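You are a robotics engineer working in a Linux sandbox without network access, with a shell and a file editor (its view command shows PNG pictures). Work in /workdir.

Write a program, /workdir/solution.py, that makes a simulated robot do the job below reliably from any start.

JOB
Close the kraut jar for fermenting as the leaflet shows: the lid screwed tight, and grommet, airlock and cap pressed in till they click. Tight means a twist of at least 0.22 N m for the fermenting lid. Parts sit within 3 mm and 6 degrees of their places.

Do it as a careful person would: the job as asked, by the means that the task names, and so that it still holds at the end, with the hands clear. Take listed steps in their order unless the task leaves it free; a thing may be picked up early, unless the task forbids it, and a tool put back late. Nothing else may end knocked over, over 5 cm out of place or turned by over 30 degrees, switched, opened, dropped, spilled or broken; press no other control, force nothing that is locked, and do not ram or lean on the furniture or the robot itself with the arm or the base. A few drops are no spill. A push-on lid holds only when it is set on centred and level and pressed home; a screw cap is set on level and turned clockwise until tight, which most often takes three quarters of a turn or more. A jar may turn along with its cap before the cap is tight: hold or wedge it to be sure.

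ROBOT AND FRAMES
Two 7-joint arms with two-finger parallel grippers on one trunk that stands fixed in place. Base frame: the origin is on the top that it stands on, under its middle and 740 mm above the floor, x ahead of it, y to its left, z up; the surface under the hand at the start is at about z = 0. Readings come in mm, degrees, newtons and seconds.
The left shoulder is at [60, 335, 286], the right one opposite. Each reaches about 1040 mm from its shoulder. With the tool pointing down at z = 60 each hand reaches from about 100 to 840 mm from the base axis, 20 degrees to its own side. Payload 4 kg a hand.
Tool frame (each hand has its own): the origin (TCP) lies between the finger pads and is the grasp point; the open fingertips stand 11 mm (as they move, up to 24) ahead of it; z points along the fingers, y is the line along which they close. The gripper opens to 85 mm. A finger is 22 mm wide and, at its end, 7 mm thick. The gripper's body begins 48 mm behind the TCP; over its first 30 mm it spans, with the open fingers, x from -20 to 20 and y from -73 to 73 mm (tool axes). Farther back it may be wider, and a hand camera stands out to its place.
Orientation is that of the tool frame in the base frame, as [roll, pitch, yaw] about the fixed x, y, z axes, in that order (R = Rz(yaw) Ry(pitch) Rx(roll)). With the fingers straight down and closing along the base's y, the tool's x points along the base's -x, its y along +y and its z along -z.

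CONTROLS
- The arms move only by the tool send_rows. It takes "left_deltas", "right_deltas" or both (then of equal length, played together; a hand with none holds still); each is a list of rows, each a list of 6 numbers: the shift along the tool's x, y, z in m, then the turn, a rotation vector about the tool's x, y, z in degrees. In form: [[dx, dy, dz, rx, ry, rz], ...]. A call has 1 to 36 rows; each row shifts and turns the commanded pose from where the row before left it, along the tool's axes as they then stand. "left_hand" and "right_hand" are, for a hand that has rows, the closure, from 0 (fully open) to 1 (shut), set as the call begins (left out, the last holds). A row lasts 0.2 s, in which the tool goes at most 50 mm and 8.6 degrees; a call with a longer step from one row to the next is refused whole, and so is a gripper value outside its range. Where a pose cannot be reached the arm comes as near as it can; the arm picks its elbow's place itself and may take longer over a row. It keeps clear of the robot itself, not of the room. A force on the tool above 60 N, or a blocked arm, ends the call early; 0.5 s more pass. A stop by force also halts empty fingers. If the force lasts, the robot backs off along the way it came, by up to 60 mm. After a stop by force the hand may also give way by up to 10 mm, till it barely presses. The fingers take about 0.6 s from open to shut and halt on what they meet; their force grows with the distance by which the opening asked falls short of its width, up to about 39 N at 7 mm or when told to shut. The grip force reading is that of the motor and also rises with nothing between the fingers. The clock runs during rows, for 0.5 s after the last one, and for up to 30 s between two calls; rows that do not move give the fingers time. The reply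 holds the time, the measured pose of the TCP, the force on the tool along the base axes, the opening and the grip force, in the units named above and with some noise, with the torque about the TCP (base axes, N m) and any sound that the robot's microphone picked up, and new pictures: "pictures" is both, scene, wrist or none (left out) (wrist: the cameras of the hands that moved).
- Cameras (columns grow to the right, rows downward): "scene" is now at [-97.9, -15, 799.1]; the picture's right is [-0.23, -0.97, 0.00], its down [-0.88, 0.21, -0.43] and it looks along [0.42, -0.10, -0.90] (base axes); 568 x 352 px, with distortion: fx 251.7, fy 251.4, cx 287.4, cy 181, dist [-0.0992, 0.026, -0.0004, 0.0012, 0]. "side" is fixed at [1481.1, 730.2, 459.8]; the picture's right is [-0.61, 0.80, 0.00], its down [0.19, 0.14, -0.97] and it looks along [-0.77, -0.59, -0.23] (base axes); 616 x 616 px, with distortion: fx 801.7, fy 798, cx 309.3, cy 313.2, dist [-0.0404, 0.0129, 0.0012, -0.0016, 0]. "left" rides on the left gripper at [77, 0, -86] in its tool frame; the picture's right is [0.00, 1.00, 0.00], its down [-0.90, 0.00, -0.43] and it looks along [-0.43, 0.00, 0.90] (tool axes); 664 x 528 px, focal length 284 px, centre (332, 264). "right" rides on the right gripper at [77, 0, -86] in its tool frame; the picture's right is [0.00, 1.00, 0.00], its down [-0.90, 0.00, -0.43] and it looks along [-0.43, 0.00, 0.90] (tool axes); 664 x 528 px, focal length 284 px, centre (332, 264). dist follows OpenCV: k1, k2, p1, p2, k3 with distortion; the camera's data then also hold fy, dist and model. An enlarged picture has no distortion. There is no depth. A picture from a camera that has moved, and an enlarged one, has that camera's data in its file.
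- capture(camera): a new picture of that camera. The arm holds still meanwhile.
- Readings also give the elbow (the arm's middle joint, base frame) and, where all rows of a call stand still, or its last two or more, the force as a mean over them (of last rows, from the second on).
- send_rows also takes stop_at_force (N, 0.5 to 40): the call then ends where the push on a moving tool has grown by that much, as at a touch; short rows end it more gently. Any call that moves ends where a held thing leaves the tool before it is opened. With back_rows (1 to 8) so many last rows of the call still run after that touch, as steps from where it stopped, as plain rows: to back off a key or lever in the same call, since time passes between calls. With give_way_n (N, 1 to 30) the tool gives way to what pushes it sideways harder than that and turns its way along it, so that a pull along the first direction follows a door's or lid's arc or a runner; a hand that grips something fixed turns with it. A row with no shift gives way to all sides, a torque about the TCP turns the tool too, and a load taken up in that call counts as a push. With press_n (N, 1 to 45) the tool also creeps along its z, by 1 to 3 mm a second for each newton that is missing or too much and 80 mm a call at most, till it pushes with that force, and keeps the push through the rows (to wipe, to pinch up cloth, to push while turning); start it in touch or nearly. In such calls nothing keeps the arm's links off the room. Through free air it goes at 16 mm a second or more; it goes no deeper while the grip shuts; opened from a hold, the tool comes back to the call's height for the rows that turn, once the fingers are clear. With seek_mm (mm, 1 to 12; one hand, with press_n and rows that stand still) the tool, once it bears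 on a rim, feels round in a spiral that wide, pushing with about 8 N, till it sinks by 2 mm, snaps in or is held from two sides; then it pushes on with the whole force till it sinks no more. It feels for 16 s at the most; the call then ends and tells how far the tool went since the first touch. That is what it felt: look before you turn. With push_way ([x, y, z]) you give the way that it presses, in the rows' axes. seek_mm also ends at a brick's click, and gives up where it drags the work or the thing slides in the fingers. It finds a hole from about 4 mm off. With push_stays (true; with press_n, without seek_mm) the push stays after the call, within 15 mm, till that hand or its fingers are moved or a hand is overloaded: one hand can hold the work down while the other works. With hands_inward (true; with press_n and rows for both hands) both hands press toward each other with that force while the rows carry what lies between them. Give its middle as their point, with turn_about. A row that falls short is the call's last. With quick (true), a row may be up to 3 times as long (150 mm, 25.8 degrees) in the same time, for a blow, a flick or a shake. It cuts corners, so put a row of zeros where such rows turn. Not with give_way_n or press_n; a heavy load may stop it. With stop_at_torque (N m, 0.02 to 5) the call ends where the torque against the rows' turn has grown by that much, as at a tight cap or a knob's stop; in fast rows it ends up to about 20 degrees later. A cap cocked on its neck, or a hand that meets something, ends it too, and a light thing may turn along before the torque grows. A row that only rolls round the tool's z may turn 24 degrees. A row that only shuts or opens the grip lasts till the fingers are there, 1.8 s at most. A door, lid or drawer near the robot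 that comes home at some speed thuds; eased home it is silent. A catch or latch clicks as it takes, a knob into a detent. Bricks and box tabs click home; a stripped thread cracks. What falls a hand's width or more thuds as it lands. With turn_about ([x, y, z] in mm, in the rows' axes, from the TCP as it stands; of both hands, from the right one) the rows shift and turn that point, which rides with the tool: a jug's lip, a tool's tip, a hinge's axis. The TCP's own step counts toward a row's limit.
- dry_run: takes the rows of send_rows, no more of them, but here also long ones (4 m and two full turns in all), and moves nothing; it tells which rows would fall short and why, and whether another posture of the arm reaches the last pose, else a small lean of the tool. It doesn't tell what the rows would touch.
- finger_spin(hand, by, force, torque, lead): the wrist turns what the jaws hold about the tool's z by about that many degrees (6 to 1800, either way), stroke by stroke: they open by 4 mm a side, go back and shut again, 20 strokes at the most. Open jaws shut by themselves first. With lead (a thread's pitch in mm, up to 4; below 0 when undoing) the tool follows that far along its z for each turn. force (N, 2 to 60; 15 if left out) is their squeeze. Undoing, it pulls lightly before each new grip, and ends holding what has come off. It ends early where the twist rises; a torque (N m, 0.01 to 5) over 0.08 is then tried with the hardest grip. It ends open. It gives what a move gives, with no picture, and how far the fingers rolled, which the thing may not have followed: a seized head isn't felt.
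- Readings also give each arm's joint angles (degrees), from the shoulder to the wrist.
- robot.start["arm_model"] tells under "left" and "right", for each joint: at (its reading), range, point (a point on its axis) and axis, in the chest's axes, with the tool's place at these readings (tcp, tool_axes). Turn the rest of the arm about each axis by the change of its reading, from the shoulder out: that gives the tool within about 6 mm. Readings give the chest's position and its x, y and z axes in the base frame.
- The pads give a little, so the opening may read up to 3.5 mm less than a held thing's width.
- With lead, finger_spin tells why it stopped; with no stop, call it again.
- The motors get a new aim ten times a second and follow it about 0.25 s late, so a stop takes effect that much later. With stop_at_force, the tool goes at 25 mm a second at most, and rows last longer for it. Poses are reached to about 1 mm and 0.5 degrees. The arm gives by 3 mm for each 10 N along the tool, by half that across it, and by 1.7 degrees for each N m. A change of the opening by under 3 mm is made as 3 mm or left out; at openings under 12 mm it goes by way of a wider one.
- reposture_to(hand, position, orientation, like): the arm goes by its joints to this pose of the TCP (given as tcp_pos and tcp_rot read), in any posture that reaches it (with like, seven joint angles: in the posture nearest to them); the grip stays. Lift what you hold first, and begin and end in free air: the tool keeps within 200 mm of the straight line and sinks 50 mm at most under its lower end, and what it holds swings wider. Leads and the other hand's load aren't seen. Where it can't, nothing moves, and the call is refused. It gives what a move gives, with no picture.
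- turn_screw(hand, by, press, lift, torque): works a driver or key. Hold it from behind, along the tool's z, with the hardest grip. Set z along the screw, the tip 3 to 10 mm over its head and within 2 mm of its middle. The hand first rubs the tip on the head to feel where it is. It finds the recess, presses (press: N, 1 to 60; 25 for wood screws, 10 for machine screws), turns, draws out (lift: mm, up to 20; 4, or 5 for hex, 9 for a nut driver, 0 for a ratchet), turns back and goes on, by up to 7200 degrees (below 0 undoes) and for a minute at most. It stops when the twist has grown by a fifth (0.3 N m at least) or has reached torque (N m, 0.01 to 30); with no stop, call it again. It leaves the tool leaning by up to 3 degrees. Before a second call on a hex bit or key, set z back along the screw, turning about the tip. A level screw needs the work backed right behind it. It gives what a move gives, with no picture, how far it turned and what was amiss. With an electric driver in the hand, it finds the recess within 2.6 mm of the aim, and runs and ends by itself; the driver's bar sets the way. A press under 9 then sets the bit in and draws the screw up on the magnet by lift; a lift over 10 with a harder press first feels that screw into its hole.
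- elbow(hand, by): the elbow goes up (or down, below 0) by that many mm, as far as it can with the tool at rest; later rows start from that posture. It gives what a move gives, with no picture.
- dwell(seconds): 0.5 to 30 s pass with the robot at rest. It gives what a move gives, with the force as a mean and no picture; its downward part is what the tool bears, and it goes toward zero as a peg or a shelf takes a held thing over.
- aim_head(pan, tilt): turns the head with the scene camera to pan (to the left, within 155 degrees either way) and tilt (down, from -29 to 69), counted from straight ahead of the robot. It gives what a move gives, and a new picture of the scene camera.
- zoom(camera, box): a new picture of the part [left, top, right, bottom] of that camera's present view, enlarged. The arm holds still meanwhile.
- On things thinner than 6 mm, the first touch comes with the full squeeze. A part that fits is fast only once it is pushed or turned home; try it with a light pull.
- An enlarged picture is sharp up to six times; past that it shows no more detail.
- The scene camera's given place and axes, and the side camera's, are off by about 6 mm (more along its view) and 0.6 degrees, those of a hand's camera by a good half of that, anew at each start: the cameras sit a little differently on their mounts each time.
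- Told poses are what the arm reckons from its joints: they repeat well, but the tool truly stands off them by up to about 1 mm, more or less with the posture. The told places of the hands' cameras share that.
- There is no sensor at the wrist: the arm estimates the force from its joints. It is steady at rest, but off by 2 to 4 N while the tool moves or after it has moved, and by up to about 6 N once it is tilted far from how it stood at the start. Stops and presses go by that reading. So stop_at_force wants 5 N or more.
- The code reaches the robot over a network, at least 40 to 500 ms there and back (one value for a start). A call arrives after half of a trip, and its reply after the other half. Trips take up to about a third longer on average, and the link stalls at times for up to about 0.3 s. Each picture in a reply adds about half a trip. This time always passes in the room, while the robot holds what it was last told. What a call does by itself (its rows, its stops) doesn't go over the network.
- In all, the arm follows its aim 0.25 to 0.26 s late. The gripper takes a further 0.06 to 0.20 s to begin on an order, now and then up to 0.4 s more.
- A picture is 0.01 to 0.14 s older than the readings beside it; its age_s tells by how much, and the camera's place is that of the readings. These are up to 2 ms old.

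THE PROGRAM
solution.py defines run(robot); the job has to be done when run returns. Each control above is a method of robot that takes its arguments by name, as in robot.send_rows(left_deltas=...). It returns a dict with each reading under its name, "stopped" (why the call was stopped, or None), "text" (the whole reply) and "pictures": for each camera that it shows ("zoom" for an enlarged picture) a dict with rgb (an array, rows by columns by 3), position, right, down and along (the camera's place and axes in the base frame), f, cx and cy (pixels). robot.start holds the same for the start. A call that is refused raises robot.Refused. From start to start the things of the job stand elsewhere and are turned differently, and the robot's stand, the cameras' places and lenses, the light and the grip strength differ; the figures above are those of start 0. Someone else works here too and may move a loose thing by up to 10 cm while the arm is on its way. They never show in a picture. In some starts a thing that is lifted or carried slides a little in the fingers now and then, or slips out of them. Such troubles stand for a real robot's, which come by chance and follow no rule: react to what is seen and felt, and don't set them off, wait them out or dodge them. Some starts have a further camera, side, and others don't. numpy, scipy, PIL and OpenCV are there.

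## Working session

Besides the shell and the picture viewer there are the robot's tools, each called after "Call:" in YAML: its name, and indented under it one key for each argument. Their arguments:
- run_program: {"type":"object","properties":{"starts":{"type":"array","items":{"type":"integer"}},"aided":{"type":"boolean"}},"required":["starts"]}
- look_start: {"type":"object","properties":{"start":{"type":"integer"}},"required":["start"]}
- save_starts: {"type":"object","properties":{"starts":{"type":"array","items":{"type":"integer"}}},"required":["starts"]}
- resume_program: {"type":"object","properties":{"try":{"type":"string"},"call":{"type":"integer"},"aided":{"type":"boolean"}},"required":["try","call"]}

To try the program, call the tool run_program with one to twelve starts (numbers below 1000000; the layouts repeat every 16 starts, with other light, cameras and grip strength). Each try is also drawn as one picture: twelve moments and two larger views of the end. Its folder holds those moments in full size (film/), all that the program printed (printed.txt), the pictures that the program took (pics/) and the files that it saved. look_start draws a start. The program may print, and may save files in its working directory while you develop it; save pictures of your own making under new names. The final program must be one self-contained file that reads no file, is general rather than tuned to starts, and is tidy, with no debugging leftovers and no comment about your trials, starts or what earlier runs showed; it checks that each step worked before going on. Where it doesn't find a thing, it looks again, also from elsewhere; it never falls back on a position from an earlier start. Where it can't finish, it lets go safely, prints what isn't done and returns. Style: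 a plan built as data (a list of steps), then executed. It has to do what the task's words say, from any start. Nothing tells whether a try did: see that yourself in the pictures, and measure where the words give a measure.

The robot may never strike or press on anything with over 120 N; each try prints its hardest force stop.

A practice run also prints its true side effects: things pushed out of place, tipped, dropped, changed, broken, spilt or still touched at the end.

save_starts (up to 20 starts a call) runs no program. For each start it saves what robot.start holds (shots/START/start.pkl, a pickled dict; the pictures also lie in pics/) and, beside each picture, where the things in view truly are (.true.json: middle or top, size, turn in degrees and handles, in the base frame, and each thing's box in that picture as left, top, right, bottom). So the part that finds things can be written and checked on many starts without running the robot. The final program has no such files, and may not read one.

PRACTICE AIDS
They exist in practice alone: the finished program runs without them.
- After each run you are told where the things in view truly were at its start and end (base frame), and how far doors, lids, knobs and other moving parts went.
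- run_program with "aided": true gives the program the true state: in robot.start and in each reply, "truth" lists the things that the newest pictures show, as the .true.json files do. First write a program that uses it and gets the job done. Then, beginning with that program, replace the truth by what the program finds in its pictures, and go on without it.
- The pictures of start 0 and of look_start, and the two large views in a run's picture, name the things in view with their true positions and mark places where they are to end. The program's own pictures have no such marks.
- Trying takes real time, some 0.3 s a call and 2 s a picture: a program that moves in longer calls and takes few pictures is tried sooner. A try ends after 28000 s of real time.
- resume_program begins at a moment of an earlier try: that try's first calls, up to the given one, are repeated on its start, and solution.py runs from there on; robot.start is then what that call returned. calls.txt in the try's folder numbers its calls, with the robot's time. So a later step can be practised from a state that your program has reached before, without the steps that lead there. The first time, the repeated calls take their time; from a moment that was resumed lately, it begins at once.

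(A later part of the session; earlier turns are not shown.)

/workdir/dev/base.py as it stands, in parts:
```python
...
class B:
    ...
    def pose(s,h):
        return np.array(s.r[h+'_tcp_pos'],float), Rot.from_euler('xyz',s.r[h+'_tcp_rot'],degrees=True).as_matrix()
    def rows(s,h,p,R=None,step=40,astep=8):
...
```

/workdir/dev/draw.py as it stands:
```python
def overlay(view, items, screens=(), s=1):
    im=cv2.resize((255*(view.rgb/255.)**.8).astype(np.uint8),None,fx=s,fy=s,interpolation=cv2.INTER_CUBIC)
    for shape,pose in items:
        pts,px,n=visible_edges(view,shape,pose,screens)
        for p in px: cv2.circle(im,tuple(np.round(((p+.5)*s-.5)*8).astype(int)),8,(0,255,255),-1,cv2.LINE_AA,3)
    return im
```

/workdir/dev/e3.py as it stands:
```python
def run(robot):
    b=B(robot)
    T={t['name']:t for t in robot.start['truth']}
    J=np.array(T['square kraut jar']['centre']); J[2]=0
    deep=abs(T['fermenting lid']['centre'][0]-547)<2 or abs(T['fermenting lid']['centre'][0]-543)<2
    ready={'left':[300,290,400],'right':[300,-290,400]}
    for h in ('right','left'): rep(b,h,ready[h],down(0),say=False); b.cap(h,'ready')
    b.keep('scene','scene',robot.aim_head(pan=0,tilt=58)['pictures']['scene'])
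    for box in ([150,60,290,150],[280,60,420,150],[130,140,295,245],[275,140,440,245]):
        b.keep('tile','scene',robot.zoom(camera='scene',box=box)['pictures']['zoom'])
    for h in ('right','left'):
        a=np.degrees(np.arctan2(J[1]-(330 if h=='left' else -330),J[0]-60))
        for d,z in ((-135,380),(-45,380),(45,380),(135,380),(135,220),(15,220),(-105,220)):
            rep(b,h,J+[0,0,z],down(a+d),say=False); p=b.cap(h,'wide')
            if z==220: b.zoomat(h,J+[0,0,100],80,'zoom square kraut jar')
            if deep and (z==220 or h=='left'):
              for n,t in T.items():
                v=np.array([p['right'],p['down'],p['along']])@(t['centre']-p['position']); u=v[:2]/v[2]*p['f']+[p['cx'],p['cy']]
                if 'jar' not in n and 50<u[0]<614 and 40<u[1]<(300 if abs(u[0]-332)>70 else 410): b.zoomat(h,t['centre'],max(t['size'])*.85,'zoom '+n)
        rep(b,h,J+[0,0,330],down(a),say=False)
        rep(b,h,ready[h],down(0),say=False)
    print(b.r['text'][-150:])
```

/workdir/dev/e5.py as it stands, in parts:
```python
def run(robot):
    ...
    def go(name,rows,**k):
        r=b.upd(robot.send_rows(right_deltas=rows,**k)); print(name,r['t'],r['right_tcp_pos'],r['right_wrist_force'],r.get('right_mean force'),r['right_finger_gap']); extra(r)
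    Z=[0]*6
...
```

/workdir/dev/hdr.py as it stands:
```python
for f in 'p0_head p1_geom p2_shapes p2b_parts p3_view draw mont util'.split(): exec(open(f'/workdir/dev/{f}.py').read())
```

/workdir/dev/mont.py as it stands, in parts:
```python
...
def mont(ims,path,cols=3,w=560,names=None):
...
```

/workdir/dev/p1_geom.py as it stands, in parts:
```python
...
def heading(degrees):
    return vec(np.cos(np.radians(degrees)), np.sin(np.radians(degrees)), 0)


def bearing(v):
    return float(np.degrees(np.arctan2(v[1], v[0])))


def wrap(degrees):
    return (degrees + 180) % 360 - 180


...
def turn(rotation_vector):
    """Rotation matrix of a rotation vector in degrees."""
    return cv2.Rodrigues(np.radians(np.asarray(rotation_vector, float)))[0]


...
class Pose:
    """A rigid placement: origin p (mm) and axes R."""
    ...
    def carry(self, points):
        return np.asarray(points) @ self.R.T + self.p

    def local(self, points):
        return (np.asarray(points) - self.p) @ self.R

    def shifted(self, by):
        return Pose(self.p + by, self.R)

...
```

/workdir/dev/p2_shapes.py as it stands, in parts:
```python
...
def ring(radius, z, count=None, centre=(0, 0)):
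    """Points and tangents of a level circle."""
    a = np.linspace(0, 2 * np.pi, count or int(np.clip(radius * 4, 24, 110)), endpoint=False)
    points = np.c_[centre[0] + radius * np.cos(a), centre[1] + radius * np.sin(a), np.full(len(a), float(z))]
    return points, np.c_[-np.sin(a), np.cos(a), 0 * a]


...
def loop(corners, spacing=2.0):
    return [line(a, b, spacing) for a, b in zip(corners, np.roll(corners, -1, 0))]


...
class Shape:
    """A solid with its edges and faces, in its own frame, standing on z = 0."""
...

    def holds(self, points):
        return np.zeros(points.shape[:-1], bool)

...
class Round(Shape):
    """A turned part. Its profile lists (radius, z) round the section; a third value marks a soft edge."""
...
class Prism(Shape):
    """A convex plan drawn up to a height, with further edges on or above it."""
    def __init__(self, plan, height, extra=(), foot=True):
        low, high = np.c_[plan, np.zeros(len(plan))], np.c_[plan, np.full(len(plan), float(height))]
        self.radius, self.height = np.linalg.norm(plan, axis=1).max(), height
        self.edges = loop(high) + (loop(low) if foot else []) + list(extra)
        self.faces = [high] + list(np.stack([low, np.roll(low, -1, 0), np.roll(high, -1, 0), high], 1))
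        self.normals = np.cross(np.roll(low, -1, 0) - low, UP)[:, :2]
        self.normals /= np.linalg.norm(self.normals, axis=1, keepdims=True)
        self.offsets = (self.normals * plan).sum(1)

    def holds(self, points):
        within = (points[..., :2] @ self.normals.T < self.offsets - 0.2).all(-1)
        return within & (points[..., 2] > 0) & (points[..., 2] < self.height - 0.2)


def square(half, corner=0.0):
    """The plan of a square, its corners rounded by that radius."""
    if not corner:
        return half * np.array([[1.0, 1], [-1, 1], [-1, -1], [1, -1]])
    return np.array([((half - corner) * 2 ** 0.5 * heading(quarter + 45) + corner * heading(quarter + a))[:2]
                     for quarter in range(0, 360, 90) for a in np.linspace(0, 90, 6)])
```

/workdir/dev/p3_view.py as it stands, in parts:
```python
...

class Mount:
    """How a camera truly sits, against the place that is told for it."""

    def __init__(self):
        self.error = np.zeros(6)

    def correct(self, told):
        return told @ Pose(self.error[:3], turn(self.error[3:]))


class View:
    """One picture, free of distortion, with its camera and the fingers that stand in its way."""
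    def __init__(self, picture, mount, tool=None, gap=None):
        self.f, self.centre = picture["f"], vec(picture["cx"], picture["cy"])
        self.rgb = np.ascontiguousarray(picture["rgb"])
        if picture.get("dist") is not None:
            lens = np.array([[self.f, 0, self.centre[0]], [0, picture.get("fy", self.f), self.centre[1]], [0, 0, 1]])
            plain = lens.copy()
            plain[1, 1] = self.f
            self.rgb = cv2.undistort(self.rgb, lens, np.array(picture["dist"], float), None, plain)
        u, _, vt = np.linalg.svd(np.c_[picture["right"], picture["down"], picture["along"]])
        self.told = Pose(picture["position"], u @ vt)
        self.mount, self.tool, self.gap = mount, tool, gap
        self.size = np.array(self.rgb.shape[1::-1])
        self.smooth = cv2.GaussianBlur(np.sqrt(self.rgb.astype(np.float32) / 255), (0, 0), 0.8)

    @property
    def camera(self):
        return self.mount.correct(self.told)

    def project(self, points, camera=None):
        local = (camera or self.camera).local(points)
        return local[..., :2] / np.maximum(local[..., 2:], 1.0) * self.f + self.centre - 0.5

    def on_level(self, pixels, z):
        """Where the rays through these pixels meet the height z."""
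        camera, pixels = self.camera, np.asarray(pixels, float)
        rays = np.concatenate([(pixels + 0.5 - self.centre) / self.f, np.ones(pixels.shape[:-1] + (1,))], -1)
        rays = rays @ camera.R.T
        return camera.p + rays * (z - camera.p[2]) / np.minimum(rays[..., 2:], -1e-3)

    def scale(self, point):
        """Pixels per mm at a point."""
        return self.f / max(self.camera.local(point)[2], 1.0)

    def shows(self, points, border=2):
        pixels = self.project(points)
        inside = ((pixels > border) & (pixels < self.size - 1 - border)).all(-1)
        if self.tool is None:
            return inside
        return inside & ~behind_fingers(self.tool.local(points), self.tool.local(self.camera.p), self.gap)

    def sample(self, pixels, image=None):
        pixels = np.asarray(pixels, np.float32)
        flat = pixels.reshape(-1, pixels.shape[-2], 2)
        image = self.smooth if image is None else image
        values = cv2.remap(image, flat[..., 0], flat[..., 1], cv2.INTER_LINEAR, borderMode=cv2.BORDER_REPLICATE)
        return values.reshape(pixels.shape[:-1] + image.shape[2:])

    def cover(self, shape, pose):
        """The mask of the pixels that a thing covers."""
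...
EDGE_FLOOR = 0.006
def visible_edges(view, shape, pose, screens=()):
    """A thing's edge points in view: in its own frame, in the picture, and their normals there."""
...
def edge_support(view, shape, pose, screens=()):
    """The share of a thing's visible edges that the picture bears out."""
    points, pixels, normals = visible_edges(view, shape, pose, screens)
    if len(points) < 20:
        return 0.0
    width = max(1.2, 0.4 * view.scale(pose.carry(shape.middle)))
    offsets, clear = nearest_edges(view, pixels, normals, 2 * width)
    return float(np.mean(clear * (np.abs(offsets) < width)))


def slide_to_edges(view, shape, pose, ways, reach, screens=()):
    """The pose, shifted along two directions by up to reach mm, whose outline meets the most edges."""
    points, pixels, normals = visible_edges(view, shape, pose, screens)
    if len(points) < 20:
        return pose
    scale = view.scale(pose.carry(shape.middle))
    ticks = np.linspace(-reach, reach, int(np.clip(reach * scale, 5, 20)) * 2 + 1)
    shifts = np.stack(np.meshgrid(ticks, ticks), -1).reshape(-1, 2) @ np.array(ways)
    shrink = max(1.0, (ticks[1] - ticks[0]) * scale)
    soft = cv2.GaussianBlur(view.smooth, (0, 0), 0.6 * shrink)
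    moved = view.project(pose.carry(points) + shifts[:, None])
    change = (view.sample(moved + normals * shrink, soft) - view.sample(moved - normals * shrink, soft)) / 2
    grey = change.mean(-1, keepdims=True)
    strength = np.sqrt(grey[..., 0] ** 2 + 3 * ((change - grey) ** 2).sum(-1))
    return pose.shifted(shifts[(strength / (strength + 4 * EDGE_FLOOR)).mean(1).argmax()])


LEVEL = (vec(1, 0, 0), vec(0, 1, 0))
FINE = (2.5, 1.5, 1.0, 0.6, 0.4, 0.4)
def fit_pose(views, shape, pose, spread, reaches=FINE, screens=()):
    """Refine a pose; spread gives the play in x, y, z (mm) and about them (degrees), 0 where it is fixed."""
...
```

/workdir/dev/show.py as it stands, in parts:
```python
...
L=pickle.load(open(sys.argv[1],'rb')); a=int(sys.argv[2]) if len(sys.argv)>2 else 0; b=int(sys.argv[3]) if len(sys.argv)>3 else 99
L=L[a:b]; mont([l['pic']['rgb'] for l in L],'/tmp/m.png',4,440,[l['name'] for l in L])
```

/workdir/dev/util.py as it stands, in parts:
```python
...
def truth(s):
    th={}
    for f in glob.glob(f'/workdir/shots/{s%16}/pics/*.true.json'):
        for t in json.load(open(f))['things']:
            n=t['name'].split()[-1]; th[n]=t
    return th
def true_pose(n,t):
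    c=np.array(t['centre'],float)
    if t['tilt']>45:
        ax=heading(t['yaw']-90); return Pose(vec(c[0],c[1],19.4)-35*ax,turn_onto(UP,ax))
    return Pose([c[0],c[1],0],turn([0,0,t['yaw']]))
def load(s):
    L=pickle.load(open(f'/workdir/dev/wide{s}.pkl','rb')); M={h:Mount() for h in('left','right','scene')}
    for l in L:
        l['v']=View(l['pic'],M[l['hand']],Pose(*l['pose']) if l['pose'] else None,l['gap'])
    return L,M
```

```bash
cd /workdir/dev
cat > /tmp/a.py <<'E'
exec(open('/workdir/dev/hdr.py').read())
from collections import defaultdict
print({n:{tuple(truth(s)[n]['size']) for s in range(16) if n in truth(s)} for n in truth(0)})
S=defaultdict(list); tabs=[]
def views():
    for s in (0,1,9,18,20,35):
        L,M=load(s)
        for l in L:
            if l['name'] in('wide','ready','scene'): yield s,l['hand'],l['v']
    for s in range(16):
        st=pickle.load(open(f'/workdir/shots/{s}/start.pkl','rb'))
        for h in('left','right','scene'):
            tool=Pose(st[h+'_tcp_pos'],Rotation.from_euler('xyz',st[h+'_tcp_rot'],degrees=True).as_matrix()) if h!='scene' else None
            yield s,h,View(st['pictures'][h],Mount(),tool,85)
seen=set()
for s,h,v in views():
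    T=truth(s); J=np.array(T['jar']['centre'])*[1,1,0]
    g=np.array([J+[x,y,0] for x in range(-240,241,30) for y in range(-180,181,30)]); g=g[v.shows(g)]
    if len(g)<20: continue
    tab=np.median(v.sample(v.project(g)[None],v.rgb)[0],0)
    if (s,h) not in seen: seen.add((s,h)); tabs.append(tab)
    for n in SHAPES:
        if n=='cup': p=Pose(np.array(T[n]['centre'])-[0,0,4]); sh=Round((0,0),(12,0),(12,20),(0,20))
        else: p=true_pose(n,T[n]); sh=SHAPES[n]
        if not v.shows(p.carry(ring(sh.radius,sh.height)[0])).all() or h=='scene': continue
        if n!='cup': p=slide_to_edges(v,sh,p,LEVEL,8)
        if n!='cup' and edge_support(v,sh,fit_pose([v],sh,p,[2,2,0,0,0,0],(1.5,1)))<.5: continue
        m=cv2.erode(v.cover(sh,p).astype(np.uint8),np.ones((3,3)))>0
        if m.sum()<5: continue
        px=v.rgb[m]/tab*[165,135,100]; hsv=cv2.cvtColor((px/255).astype(np.float32)[None],cv2.COLOR_RGB2HSV)[0]; hsv[:,0]=(hsv[:,0]+60)%360-60; hsv[:,2]*=255/165
        S[n].append(np.median(hsv,0))
    px=v.sample(v.project(g)[None],v.rgb)[0]/tab*[165,135,100]; hsv=cv2.cvtColor((px/255).astype(np.float32)[None],cv2.COLOR_RGB2HSV)[0]; hsv[:,2]*=255/165
    S['table_lo'].append(np.percentile(hsv,15,axis=0)); S['table_hi'].append(np.percentile(hsv,85,axis=0))
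tabs=np.array(tabs); print('table',np.percentile(tabs,[0,10,50,90,100],axis=0).T, np.percentile(tabs[:,2]/tabs[:,0],[0,10,50,90,100]),np.percentile(tabs[:,1]/tabs[:,0],[0,10,50,90,100]))
for n,a in S.items(): a=np.array(a); print(n,len(a),*[np.percentile(a[:,i],[1,10,50,90,99]) for i in range(3)])
E
python3 /tmp/a.py
```

```text
{'plate': {(66.0, 66.0, 40.0)}, 'weight': {(43.0, 43.0, 26.0)}, 'seal': {(83.0, 83.0, 12.0)}, 'bell': {(22.0, 22.0, 32.0)}, 'lid': {(95.0, 95.0, 38.0)}, 'grommet': {(28.0, 28.0, 20.0)}, 'cup': {(39.0, 39.0, 70.0)}, 'cap': {(47.0, 47.0, 13.0)}, 'leaflet': {(420.0, 193.0, 265.0)}, 'jar': {(95.0, 95.0, 135.0)}, 'block': {(70.0, 70.0, 24.0)}}
table [[ 79.  123.6 145.  172.4 191. ]
 [ 60.   94.2 113.  137.2 155. ]
 [ 37.   61.   83.  110.8 130. ]] [0.47 0.49 0.56 0.65 0.75] [0.72 0.74 0.78 0.82 0.9 ]
seal 95 [24.35 25.05 27.64 29.23 30.55] [0.69 0.76 0.91 0.97 0.99] [1.25 1.33 1.42 1.51 1.57]
grommet 95 [20.28 27.68 30.59 33.51 36.33] [0.23 0.29 0.34 0.41 0.47] [0.13 0.15 0.21 0.28 0.4 ]
cup 86 [ 49.46  80.24 146.32 209.05 214.97] [0.03 0.05 0.07 0.13 0.17] [1.06 1.12 1.28 1.52 1.66]
bell 100 [37.41 39.69 42.54 45.01 47.17] [0.42 0.56 0.76 0.96 0.99] [0.9  1.07 1.37 1.46 1.51]
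cap 67 [ 7.94  8.42  9.76 11.55 13.05] [0.86 0.98 0.99 1.   1.  ] [1.01 1.06 1.12 1.21 1.23]
block 80 [27.03 27.57 28.39 29.73 30.8 ] [0.52 0.54 0.58 0.61 0.63] [0.93 0.99 1.04 1.08 1.11]
jar 94 [-24.04 -20.75 -12.24  -0.12   5.64] [0.26 0.32 0.38 0.5  0.52] [0.84 0.9  0.95 1.02 1.05]
table_lo 150 [27.34 30.6  32.33 33.89 36.19] [0.27 0.3  0.33 0.35 0.36] [0.68 0.77 0.83 0.86 0.9 ]
table_hi 150 [ 33.8   34.9   36.67  42.46 162.12] [0.44 0.46 0.49 0.52 0.54] [1.05 1.07 1.11 1.16 1.2 ]
weight 87 [22.93 25.05 26.85 29.17 30.08] [0.31 0.4  0.59 0.74 0.8 ] [0.71 0.82 0.94 1.06 1.19]
lid 54 [ 95.08  97.13 101.78 105.49 107.73] [0.4  0.44 0.56 0.66 0.69] [0.61 0.67 0.77 0.88 0.96]
plate 75 [ 27.83  37.13  50.13 232.22 238.77] [0.02 0.03 0.05 0.11 0.13] [1.25 1.3  1.39 1.65 1.77]
```

```bash
cd /workdir/dev; cat > /tmp/a.py <<'E'
exec(open('/workdir/dev/hdr.py').read())
L,M=load(18); T=truth(18); t=T['leaflet']; P=Pose([*t['centre'][:2],0],turn([0,0,t['yaw']]))
def board(w,y0,z0,y1,z1):
    s=Shape(); c=np.array([[-w,y0,z0],[w,y0,z0],[w,y1,z1],[-w,y1,z1]]); s.edges=loop(c,8); s.radius=220; s.height=265; s.wall=100; return s
V=[l['v'] for l in L if l['name'] in('wide','ready','scene')]
print(P.local([400,0,0]))
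best=[]
for y0 in np.arange(-102,-88,3):
  for y1 in np.arange(10,75,4):
    s=board(210,y0,2,y1,265); best.append((np.mean([edge_support(v,s,slide_to_edges(v,s,P,LEVEL,5)) for v in V[:7]]),y0,y1))
best.sort(reverse=True); print(best[:5]); _,y0,y1=best[0]; s=board(210,y0,2,y1,265)
mont([overlay(v,[(s,P)]) for v in (V[1],V[2],V[3])],'/tmp/m.png',3,560)
E
python3 /tmp/a.py
```

```text
[ 181.54 -255.64    0.  ]
[(np.float64(0.6619984933308193), np.int64(-99), np.int64(50)), (np.float64(0.63283029624394), np.int64(-102), np.int64(54)), (np.float64(0.6293882812772479), np.int64(-96), np.int64(54)), (np.float64(0.6293732013021197), np.int64(-99), np.int64(46)), (np.float64(0.6263639586312431), np.int64(-99), np.int64(42))]
```

View /tmp/m.png

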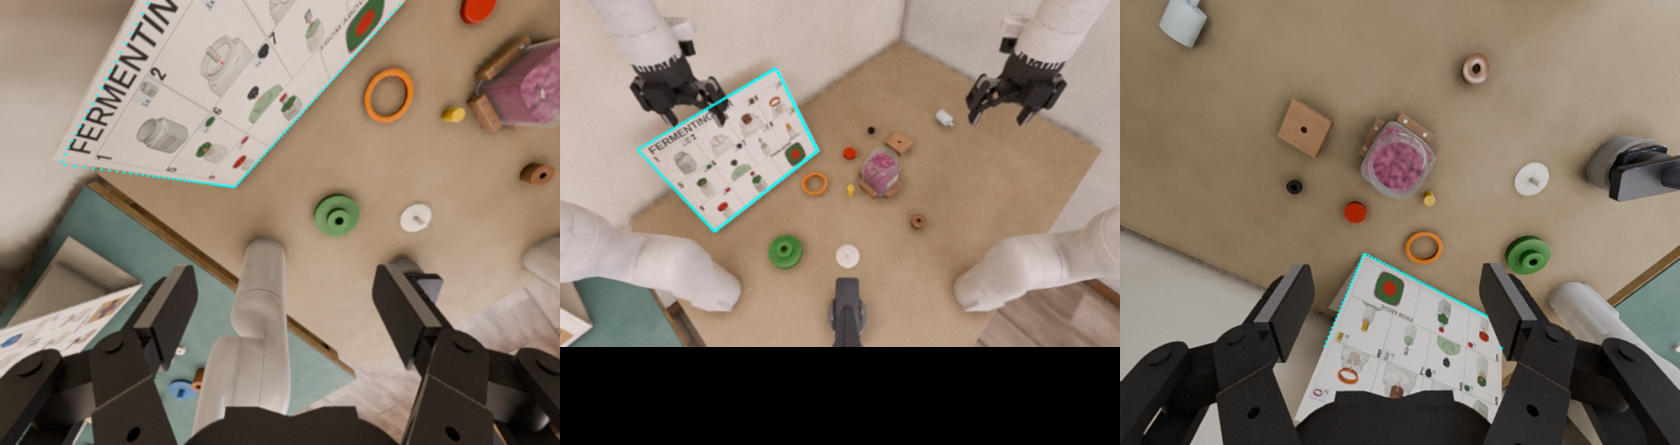

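```bash
cd /workdir/dev
cat > p0_head.py <<'E'
"""Close the kraut jar: plate, weight, seal, lid, grommet, airlock cup, bell and cap, in the leaflet's order.

Lengths are in mm, angles in degrees and forces in N. Things are found by colour and measured by fitting their
outlines to the edges in the pictures. The list PLAN near the end holds the steps that run() carries out.
"""

import heapq
from dataclasses import dataclass
from functools import cached_property
from typing import Callable

import cv2
import numpy as np
from scipy.optimize import least_squares
from scipy.spatial.transform import Rotation

E
python3 - <<'E'
import re
s=open('p2_shapes.py').read()
s=s.replace('''    def holds(self, points):
        rows = np.clip''','''    def resting(self, place, tilt=0.0, yaw=0.0):
        """Its pose on the table, with the middle over a place and the axis tipped over toward yaw."""
        R = turn(np.cross(UP, heading(yaw)) * tilt)
        lowest = (self.profile @ vec(-np.sin(np.radians(tilt)), R[2, 2])).min()
        return Pose(vec(*(place[:2] - (R @ self.middle)[:2]), -lowest), R)

    def holds(self, points):
        rows = np.clip''')
s=s.replace('''        self.offsets = (self.normals * plan).sum(1)
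''','''        self.offsets = (self.normals * plan).sum(1)

    def resting(self, place, tilt=0.0, yaw=0.0):
        return Pose(vec(*place[:2], 0), turn(UP * yaw))
''')
s=s.replace('''def square(half''','''class Board(Shape):
    """A leaning sheet: its lower edge lies along x, and it leans back toward y."""

    def __init__(self, width, depth, height):
        self.radius, self.depth, self.height = width / 2, depth, height
        self.faces = [vec(self.radius, depth, height) * [[-1, 0, 0], [1, 0, 0], [1, 1, 1], [-1, 1, 1]]]
        self.edges = loop(self.faces[0], 8.0)

    def hides(self, points, eye):
        return np.zeros(len(points), bool)


def square(half''')
open('p2_shapes.py','w').write(s)
E
cat > p2b_parts.py <<'E'


# ----------------------------------------------------------------------------- the things of the job

@dataclass(frozen=True)
class Grip:
    """Where the fingers take a part: the height on its axis, the width there and how far the tips reach past."""

    level: float
    width: float
    bite: float
    beside: float = 0.0
    squeeze_to: float = 0.0


@dataclass(frozen=True, eq=False)
class Thing:
    """A thing's look: colour holds ranges of hue, saturation and brightness; tilts are the ways it can rest."""

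    name: str
    shape: Shape
    colour: tuple
    tilts: tuple = (0,)
    grip: Grip = None
    dark_hole: bool = False

    @property
    def loose(self):
        return self.grip is not None


SOFT = "soft"
WHITE = ((-60, 300), (0, 0.22), (0.85, 3))
JAR = Thing("jar", Prism(square(44, 20.5), 85, [ring(37, 135), ring(41, 135), ring(37, 106)], foot=False),
            ((-55, 4), (0.2, 0.9), (0.3, 1.6)))
LEAFLET = Thing("leaflet", Board(420, 151, 265), WHITE)
BLOCK = Thing("block", Prism(square(35), 24, [ring(5.75, 24)]), ((20, 32), (0.5, 0.7), (0.6, 1.25)), dark_hole=True)
PLATE = Thing("plate", Round((0, 0), (33, 0), (33, 4), (6, 4, SOFT), (6, 38.5), (4.5, 40), (0, 40)),
              WHITE, (0, 128), Grip(28, 12, 10))
WEIGHT = Thing("weight", Round((7, 0), (21, 0), (21, 26), (7, 26)),
               ((14, 31), (0.56, 0.95), (0.4, 1.2)), (0, 90), Grip(20, 42, 6), dark_hole=True)
SEAL = Thing("seal", Round((32.5, 0), (35.5, 0), (35.5, 9.5, SOFT), (41, 9.5), (41, 11.5), (32.5, 11.5)),
             ((16, 34), (0.66, 1), (1.0, 3)), (0, 180), Grip(9, 10.8, 6, beside=35.6))
LID = Thing("lid", Round((42, 0), (47, 0), (47, 20), (23, 20), (23, 38), (10.2, 38), (8.9, 36.5), (8.9, 17), (42, 17)),
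            ((75, 140), (0.25, 1), (0.2, 1.5)), (0, 180), Grip(30, 46, 7.5))
GROMMET = Thing("grommet", Round((5, 0), (7, 0), (8, 1), (8, 10, SOFT), (14, 10), (14, 20), (6.9, 20), (5.3, 18.5, SOFT)),
                ((-60, 300), (0, 1), (0, 0.48)), (0, 90, 180), Grip(15, 28, 3.5, squeeze_to=23))
CUP = Thing("cup", Round((0, 0), (3.8, 0), (5, 1.2), (5, 20), (19, 20), (19, 70), (16, 70), (16, 22, SOFT), (0, 22)),
            ((-60, 300), (0, 0.26), (0.6, 3)), (90, 180), Grip(47, 38, 12))
BELL = Thing("bell", Round((8.5, 0), (10.9, 0), (10.9, 30.7), (9.7, 32), (0, 32), (0, 29), (8.5, 29)),
             ((35, 56), (0.52, 1), (0.7, 3)), (0, 90, 180), Grip(26, 22, 6))
CAP = Thing("cap", Round((19.5, 0), (23, 0), (23, 11.7), (21.8, 13), (0, 13), (0, 10), (19.5, 10)),
            ((-12, 17), (0.62, 1), (0.5, 3)), (0, 180), Grip(7, 46, 5))
ON_TABLE = (LID, SEAL, CAP, BELL, PLATE, CUP, GROMMET, BLOCK, WEIGHT)
E
python3 - <<'E'
s=open('/workdir/dev/p3_view.py').read()
s=s.replace('''class Mount:
    """How a camera truly sits, against the place that is told for it."""

    def __init__(self):
        self.error = np.zeros(6)
''','''TABLE_RGB = vec(165, 135, 100)


class Mount:
    """How a camera truly sits, against the place that is told for it, and how it renders the table."""

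    def __init__(self):
        self.error = np.zeros(6)
        self.table_rgb = None
''')
s=s.replace('''        self.smooth = cv2.GaussianBlur(np.sqrt(self.rgb.astype(np.float32) / 255), (0, 0), 0.8)

    @property
''','''        self.smooth = cv2.GaussianBlur(np.sqrt(self.rgb.astype(np.float32) / 255), (0, 0), 0.8)
        self.table_rgb = mount.table_rgb = self.table_colour()

    def table_colour(self):
        """The table's colour just ahead of the robot; a narrow view keeps what its camera saw last."""
        places = np.mgrid[100:700:12, -200:200:12, 0:1].reshape(3, -1).T
        places = places[self.shows(places)]
        last = self.mount.table_rgb
        if len(places) < 60 or (last is not None and self.f > self.size[0]):
            return TABLE_RGB if last is None else last
        colours = self.sample(self.project(places)[None], self.rgb)[0] + 1.0
        if last is not None:
            ratios = np.log(colours / last)
            colours = colours[(np.ptp(ratios, axis=1) < 0.2) & (np.abs(ratios[:, 1]) < 0.5)]
        return np.median(colours, 0) if len(colours) >= 40 else last

    @cached_property
    def hsv(self):
        """Hue (-60 to 300), saturation and brightness, balanced so that the table has brightness 1."""
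        balanced = self.smooth ** 2 * (255 * TABLE_RGB / self.table_rgb / TABLE_RGB[0]).astype(np.float32)
        hsv = cv2.cvtColor(balanced, cv2.COLOR_RGB2HSV)
        hsv[..., 0] = (hsv[..., 0] + 60) % 360 - 60
        return hsv

    def coloured(self, colour):
        low, high = np.array(colour, float).T
        return cv2.inRange(self.hsv, low, high) > 0

    @property
''')
a=s.index('def slide_to_edges'); b=s.index('LEVEL = (')
s=s[:a]+'''def edge_votes(view, shape, pose, shifts, spacing, screens):
    """How much edge the outline meets under each of these shifts."""
    points, _, normals = visible_edges(view, shape, pose, screens)
    if len(points) < 20:
        return np.zeros(len(shifts))
    every = 1 + len(points) // 250
    points, normals = points[::every], normals[::every]
    width = max(1.0, spacing * view.scale(pose.carry(shape.middle)))
    soft = view.smooth if width < 1.3 else cv2.GaussianBlur(view.smooth, (0, 0), 0.6 * width)
    moved = view.project(pose.carry(points) + shifts[:, None])
    change = (view.sample(moved + normals * width, soft) - view.sample(moved - normals * width, soft)) / 2
    grey = change.mean(-1, keepdims=True)
    strength = np.sqrt(grey[..., 0] ** 2 + 3 * ((change - grey) ** 2).sum(-1))
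    return (strength / (strength + 4 * EDGE_FLOOR)).mean(1)


def slide_to_edges(views, shape, pose, ways, reach, screens=()):
    """The pose, shifted along two directions by up to reach mm, whose outline meets the most edges."""
    scale = max(view.scale(pose.carry(shape.middle)) for view in views)
    ticks = np.linspace(-reach, reach, int(np.clip(reach * scale, 5, 14)) * 2 + 1)
    shifts = np.stack(np.meshgrid(ticks, ticks), -1).reshape(-1, 2) @ np.array(ways)
    votes = sum(edge_votes(view, shape, pose, shifts, ticks[1] - ticks[0], screens) for view in views)
    return pose.shifted(shifts[votes.argmax()]) if votes.any() else pose


'''+s[b:]
s=s.replace('''    if len(points) < 20:
        return 0.0
''','''    if len(points) < 20:
        return 0.0
''')
open('/workdir/dev/p3_view.py','w').write(s)
E
cat > p4_find.py <<'E'


# ----------------------------------------------------------------------------- finding things

@dataclass
class Sighting:
    view: View
    pose: Pose
    score: float


def share_in_view(view, shape, pose, screens=()):
    outline = shape.outline(pose.local(view.camera.p))[0]
    return len(visible_edges(view, shape, pose, screens)[0]) / max(len(outline), 1)


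def match(view, thing, pose, screens=()):
    """From 0 to 1: how well the picture shows the thing at that pose, by its edges and its colour."""
    if share_in_view(view, thing.shape, pose, screens) < 0.4:
        return 0.0
    support = edge_support(view, thing.shape, pose, screens)
    inside = view.cover(thing.shape, pose)
    for other, other_pose in screens:
        inside &= ~view.cover(other, other_pose)
    share = (view.coloured(thing.colour) & inside).sum() / max(inside.sum(), 1)
    return support * float(np.interp(share, (0.05, 0.4), (0.85 if thing.dark_hole else 0.0, 1.0)))


def on_table(places):
    return (np.hypot(places[..., 0], places[..., 1]) < 1150) & (places[..., 0] > -150)


def blobs(view, mask, z, least, most):
    """The patches of a mask that would cover between least and most mm^2 at the height z: (place, patch)."""
    count, labels, stats, centres = cv2.connectedComponentsWithStats(mask.astype(np.uint8))
    places = view.on_level(centres, z)
    depths = view.camera.local(places)[:, 2]
    areas = stats[:, 4] * (depths / view.f) ** 2 * depths / np.linalg.norm(places - view.camera.p, axis=1)
    good = (areas > least) & (areas < most) & (stats[:, 4] > 5) & on_table(places) & view.shows(places)
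    return [(places[i], labels == i) for i in sorted(np.flatnonzero(good[1:]) + 1, key=lambda i: -areas[i])]


def likely_places(view, thing, ignore):
    """Where patches of the thing's colour, or dark spots like its hole, lie in a picture."""
    shape = thing.shape
    plan = np.pi * shape.radius ** 2
    mask = cv2.morphologyEx((view.coloured(thing.colour) & ~ignore).astype(np.uint8), cv2.MORPH_OPEN, np.ones((2, 2)))
    found = blobs(view, mask, shape.height / 2, 0.12 * plan, 2 * plan + 4 * shape.radius * shape.height)[:6]
    if thing.dark_hole:
        value = view.hsv[..., 2]
        size = int(28 * view.scale(view.on_level(view.size / 2, 0))) | 1
        dark = value < 0.72 * cv2.morphologyEx(value, cv2.MORPH_CLOSE, np.ones((size + 4, size + 4)))
        found += [(place, None) for place, _ in blobs(view, dark & ~ignore, shape.height, 30, 260)[:12]]
    return found


def first_guesses(view, thing, place, patch, tilt):
    """The resting poses at a place that are worth fitting."""
    shape = thing.shape
    if isinstance(shape, Prism):
        return [shape.resting(place, 0, yaw) for yaw in (0, 22, 45, 68)]
    if tilt % 180 == 0:
        return [shape.resting(place, tilt)]
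    if patch is None:
        return []
    rated = []
    for yaw in range(0, 360, 15):
        pose = shape.resting(place, tilt, yaw)
        covered = np.argwhere(view.cover(shape, pose))[:, ::-1]
        if len(covered):
            pose = pose.shifted(place - view.on_level(covered.mean(0), place[2]))
            cover = view.cover(shape, pose)
            rated.append(((cover & patch).sum() / (cover | patch).sum(), yaw, pose))
    rated.sort(key=lambda entry: -entry[0])
    opposite = [entry for entry in rated if abs(wrap(entry[1] - rated[0][1])) > 120]
    return [entry[2] for entry in rated[:1] + opposite[:1]]


def settle(views, shape, pose, reach, screens=()):
    """Fit a resting thing: it may shift over its support and turn about the upright."""
    turns = isinstance(shape, Prism) or abs(pose.z[2]) < 0.99
    pose = slide_to_edges(views, shape, pose, LEVEL, reach, screens)
    return fit_pose(views, shape, pose, (3, 3, 0, 0, 0, 10 if turns else 0), (3, 2, 1.2, 0.7, 0.4), screens)


def sightings(view, thing, tilts, ignore, near=None, within=np.inf):
    """All places in one picture where the thing seems to rest, the best first."""
    found = []
    for place, patch in likely_places(view, thing, ignore):
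        if near is not None and np.hypot(*(place - near)[:2]) > within:
            continue
        for tilt in tilts:
            for guess in first_guesses(view, thing, place, patch, tilt):
                if share_in_view(view, thing.shape, guess) > 0.6:
                    pose = settle([view], thing.shape, guess, 5 if patch is None else 6 + thing.shape.radius / 4)
                    found.append(Sighting(view, pose, match(view, thing, pose)))
    return sorted((s for s in found if s.score > 0.5), key=lambda s: -s.score)


def agreed(found, shape):
    """Of sightings from several pictures, those of the one place that has the most support: one per picture."""
    middles = np.array([s.pose.carry(shape.middle) for s in found]).reshape(-1, 3)
    groups = []
    for middle in middles:
        close = [s for s, other in zip(found, middles) if np.linalg.norm(other - middle) < 22]
        groups.append(list({id(s.view): s for s in sorted(close, key=lambda s: s.score)}.values()))
    return max(groups, key=lambda group: sum((s.score - 0.45) ** 2 for s in group), default=[])


def jar_place(views):
    """The middle of the largest patch of kraut, or None."""
    places = []
    for view in views:
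        mask = cv2.morphologyEx(view.coloured(JAR.colour).astype(np.uint8), cv2.MORPH_OPEN, np.ones((3, 3)))
        patches = blobs(view, mask, 65, 2500, 22000)
        if patches:
            places.append(min(patches, key=lambda found: np.median(view.hsv[found[1], 0]))[0])
    return np.median(places, 0) * [1, 1, 0] if places else None


def fit_jar(views, place):
    """The jar's pose from several pictures at once, as its glass shows too many edges for one."""
    shape = JAR.shape
    guesses = [slide_to_edges(views, shape, shape.resting(place, 0, yaw), LEVEL, 16) for yaw in range(0, 90, 10)]
    pose = max(guesses, key=lambda guess: sum(edge_votes(v, shape, guess, np.zeros((1, 3)), 1.2, ()) for v in views))
    return fit_pose(views, shape, pose, (2, 2, 0, 0, 0, 5), (1.5, 1.2, 0.8, 0.6, 0.4, 0.4))


def find_leaflet(views, jar):
    """The leaflet's pose, or None: a white board that faces the jar, with bare table round its foot."""
    board = LEAFLET.shape
    inner = vec(board.radius, board.depth, board.height) * [(x, h, h) for x in np.linspace(-0.92, 0.92, 7)
                                                           for h in (0.06, 0.3, 0.6, 0.9)]
    outer = np.array([(x, -18, 0) for x in np.linspace(-200, 200, 7)] + [(x, y, 0) for x in (-230, 230) for y in (0, 25)])
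    whites = [cv2.blur(view.coloured(WHITE).astype(np.float32), (7, 7)) for view in views]

    def best(grid):
        along = np.c_[np.cos(np.radians(grid[:, 2])), np.sin(np.radians(grid[:, 2])), 0 * grid[:, 2]]
        axes = np.stack([along, np.cross(UP, along), np.tile(UP, (len(grid), 1))], 1)
        means = []
        for probes in (inner, outer):
            points = probes @ axes + (grid * [1, 1, 0])[:, None]
            total, weight = 0.0, 0.0
            for view, white in zip(views, whites):
                pixels = view.project(points)
                seen = ((pixels > 0) & (pixels < view.size * [1, 1 if view.tool is None else 0.6])).all(-1)
                total, weight = total + view.sample(pixels, white) * seen, weight + seen
            means.append(((total + 0.15) / (weight + 0.3)).mean(1))
        scores = means[0] - means[1]
        return grid[scores.argmax()], scores.max()

    coarse = np.mgrid[-100:1000:20, -700:700:20, -50:51:10].reshape(3, -1).T.astype(float)
    away = coarse[:, :2] - jar[:2]
    coarse[:, 2] += np.degrees(np.arctan2(away[:, 1], away[:, 0])) - 90
    coarse = coarse[np.abs(np.linalg.norm(away, axis=1) - 370) < 230]
    rough = max((best(part) for part in np.array_split(coarse, 8)), key=lambda found: found[1])[0]
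    (x, y, yaw), score = best(rough + np.mgrid[-30:31:5, -30:31:5, -10:11:2].reshape(3, -1).T)
    if score < 0.4:
        return None
    return fit_pose(views, board, Pose((x, y, 0), turn(UP * yaw)), (15, 15, 0, 0, 0, 3), (14, 10, 7, 5))


def calibrate(mount, groups):
    """Set a hand camera's mount so that its sightings of each standing thing meet in one place."""
    marks = []
    for index, (shape, group) in enumerate(groups):
        for s in group:
            if s.view.mount is mount and share_in_view(s.view, shape, s.pose) > 0.9:
                middle = fit_pose([s.view], shape, s.pose, (3, 3, 5, 0, 0, 0), (1.5, 1, 0.6, 0.4)).carry(shape.middle)
                seen = s.view.camera.local(middle)
                marks.append((index, s.view, s.pose.carry(shape.middle), seen[:2] / seen[2]))
    starts = {index: middle for index, _, middle, _ in marks}

    def misses(x):
        mount.error = x[:6]
        moves = x[6:].reshape(-1, 2)
        seen = [(view.camera.local(starts[index] + vec(*moves[index], 0)), ray) for index, view, _, ray in marks]
        return np.r_[np.ravel([at[:2] - ray * at[2] for at, ray in seen]), x[:3] / 20, x[3:6] / 2, x[6:] / 100]

    mount.error = least_squares(misses, np.zeros(6 + 2 * len(groups)), loss="soft_l1", f_scale=0.3).x[:6]
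    return len(marks)
E
cat > hdr.py <<'E'
exec('\n'.join(open(f'/workdir/dev/{f}.py').read() for f in 'p0_head p1_geom p2_shapes p2b_parts p3_view p4_find draw mont util'.split()))
SHAPES={t.name:t.shape for t in ON_TABLE+(JAR,)}
E
cat > t6.py <<'E'
exec(open('/workdir/dev/hdr.py').read())
for s in map(int,sys.argv[1:]):
    L,M=load(s); T=truth(s); t0=time.time()
    head=[l['v'] for l in L if l['name']=='scene']; wide=[l['v'] for l in L if l['name']=='wide']
    J=jar_place(head); J2=jar_place(wide); print(s,'jar',J-T['jar']['centre'],J2-T['jar']['centre'])
    lf=find_leaflet(head+wide[:4]+wide[7:11],J2); t=T['leaflet']; P=Pose([*t['centre'][:2],0],turn([0,0,t['yaw']]))
    print('  leaflet',None if lf is None else (P.local(lf.p),wrap(bearing(lf.R[:,0])-t['yaw'])),'%.1fs'%(time.time()-t0))
    ign={id(v):cv2.dilate(v.cover(LEAFLET.shape,lf).astype(np.uint8),np.ones((5,5)))>0 for v in wide}
    groups=[]
    for th in ON_TABLE:
        t0=time.time(); F=[x for v in wide for x in sightings(v,th,th.tilts[:1],ign[id(v)])]; g=agreed(F,th.shape)
        mid=np.median([x.pose.carry(th.shape.middle) for x in g],0) if g else 0
        print('  %-8s n %2d of %2d'%(th.name,len(g),len(F)),'err',mid-np.array(T[th.name]['centre']),'scores',np.percentile([x.score for x in g] or [0],[0,50,100]),'false',np.sort([x.score for x in F if np.linalg.norm(x.pose.carry(th.shape.middle)-mid)>22])[::-1][:4],'%.1fs'%(time.time()-t0), [round(bearing(x.pose.z)) for x in g] if th is CUP else '')
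        if th.tilts[0]==0: groups.append((th.shape,g))
    for h in('left','right'):
        t0=time.time(); n=calibrate(M[h],groups); z=[l['v'] for l in L if l['name'].endswith('kraut jar') and l['hand']==h]
        p=fit_jar(z,J2); print('  ',h,n,M[h].error,'jar',p.p[:2]-T['jar']['centre'][:2],round(wrap(4*(bearing(p.R[:,0])-T['jar']['yaw']))/4,1),[round(edge_support(v,JAR.shape,p),2) for v in z],'%.1fs'%(time.time()-t0))
E
python3 t6.py 0 18
```

```text
0 jar [ -6.9    6.48 -68.  ] [ -0.42  -2.04 -68.  ]
  leaflet (array([  1.68, -93.98,   0.  ]), 0.0013271022440619618) 0.7s
  lid      n 14 of 14 err [0.85 0.3  0.  ] scores [0.79 0.89 0.94] false [] 0.7s 
  seal     n 13 of 13 err [-0.37 -0.61 -0.25] scores [0.78 0.89 0.95] false [] 0.5s 
  cap      n 12 of 12 err [ 0.44  1.54 -0.5 ] scores [0.62 0.75 0.89] false [] 0.3s 
  bell     n 14 of 14 err [-0.   -0.09  0.  ] scores [0.63 0.83 0.92] false [] 0.2s 
  plate    n  3 of  3 err [ 2.61 -0.95  0.  ] scores [0.8  0.88 0.89] false [] 1.4s 
  cup      n 10 of 20 err [1.62 0.86 0.  ] scores [0.81 0.89 0.96] false [0.69] 7.5s [-50, -50, -50, -52, -48, -51, -50, -50, -50, -50]
  grommet  n  8 of 17 err [-0.83  2.05  0.  ] scores [0.79 0.82 0.87] false [0.7  0.68 0.54 0.54] 1.3s 
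  block    n 14 of 33 err [-0.48  0.68  0.  ] scores [0.78 0.93 0.98] false [0.56 0.56 0.54 0.53] 19.2s 
  weight   n 10 of 26 err [ 2.25 -1.07  0.  ] scores [0.63 0.83 0.88] false [0.56 0.55 0.52 0.52] 3.9s 
   left 39 [ 1.94 -0.23  3.56 -0.19  0.03 -0.09] jar [1.03 0.21] -0.2 [0.78, 0.75, 0.75] 1.6s
   right 36 [ 2.19  2.87  2.51  0.29 -0.13  0.04] jar [0.56 0.61] -0.2 [0.68, 0.6, 0.7] 1.5s
18 jar [ -4.05  -7.35 -68.  ] [  2.23  -1.08 -68.  ]
  leaflet (array([ -0.83, -95.66,   0.  ]), -0.00353633099837225) 0.6s
  lid      n  2 of  2 err [-3.41 -0.87  0.  ] scores [0.73 0.76 0.8 ] false [] 0.1s 
  seal     n 12 of 12 err [-1.77  0.05 -0.25] scores [0.77 0.89 0.97] false [] 0.4s 
  cap      n 14 of 14 err [-0.5  -0.27 -0.5 ] scores [0.71 0.79 0.95] false [] 0.3s 
  bell     n 14 of 14 err [-1.56  0.46  0.  ] scores [0.68 0.83 0.96] false [] 0.2s 
  plate    n 10 of 10 err [-3.77 -1.66  0.  ] scores [0.71 0.8  0.94] false [] 1.0s 
  cup      n  4 of 10 err [ 5.17 -2.32  0.  ] scores [0.59 0.88 0.98] false [0.69 0.52 0.5 ] 8.1s [32, 33, 32, 33]
  grommet  n 14 of 19 err [1.44 0.04 0.  ] scores [0.73 0.78 0.88] false [0.62 0.61 0.58 0.53] 1.2s 
  block    n 14 of 26 err [ 1.24 -1.2   0.  ] scores [0.7  0.92 0.98] false [0.59 0.53 0.51] 16.3s 
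  weight   n 12 of 26 err [-0.22 -2.44  0.  ] scores [0.62 0.76 0.84] false [0.65 0.57 0.55 0.51] 4.1s 
   left 38 [-2.38 -0.11  7.01  0.15  0.02  0.02] jar [-0.63 -1.54] 1.1 [0.54, 0.39, 0.56] 1.6s
   right 45 [ 0.75 -0.98  0.58 -0.02  0.28 -0.05] jar [ 0.46 -1.25] 1.1 [0.61, 0.65, 0.6] 1.8s
```

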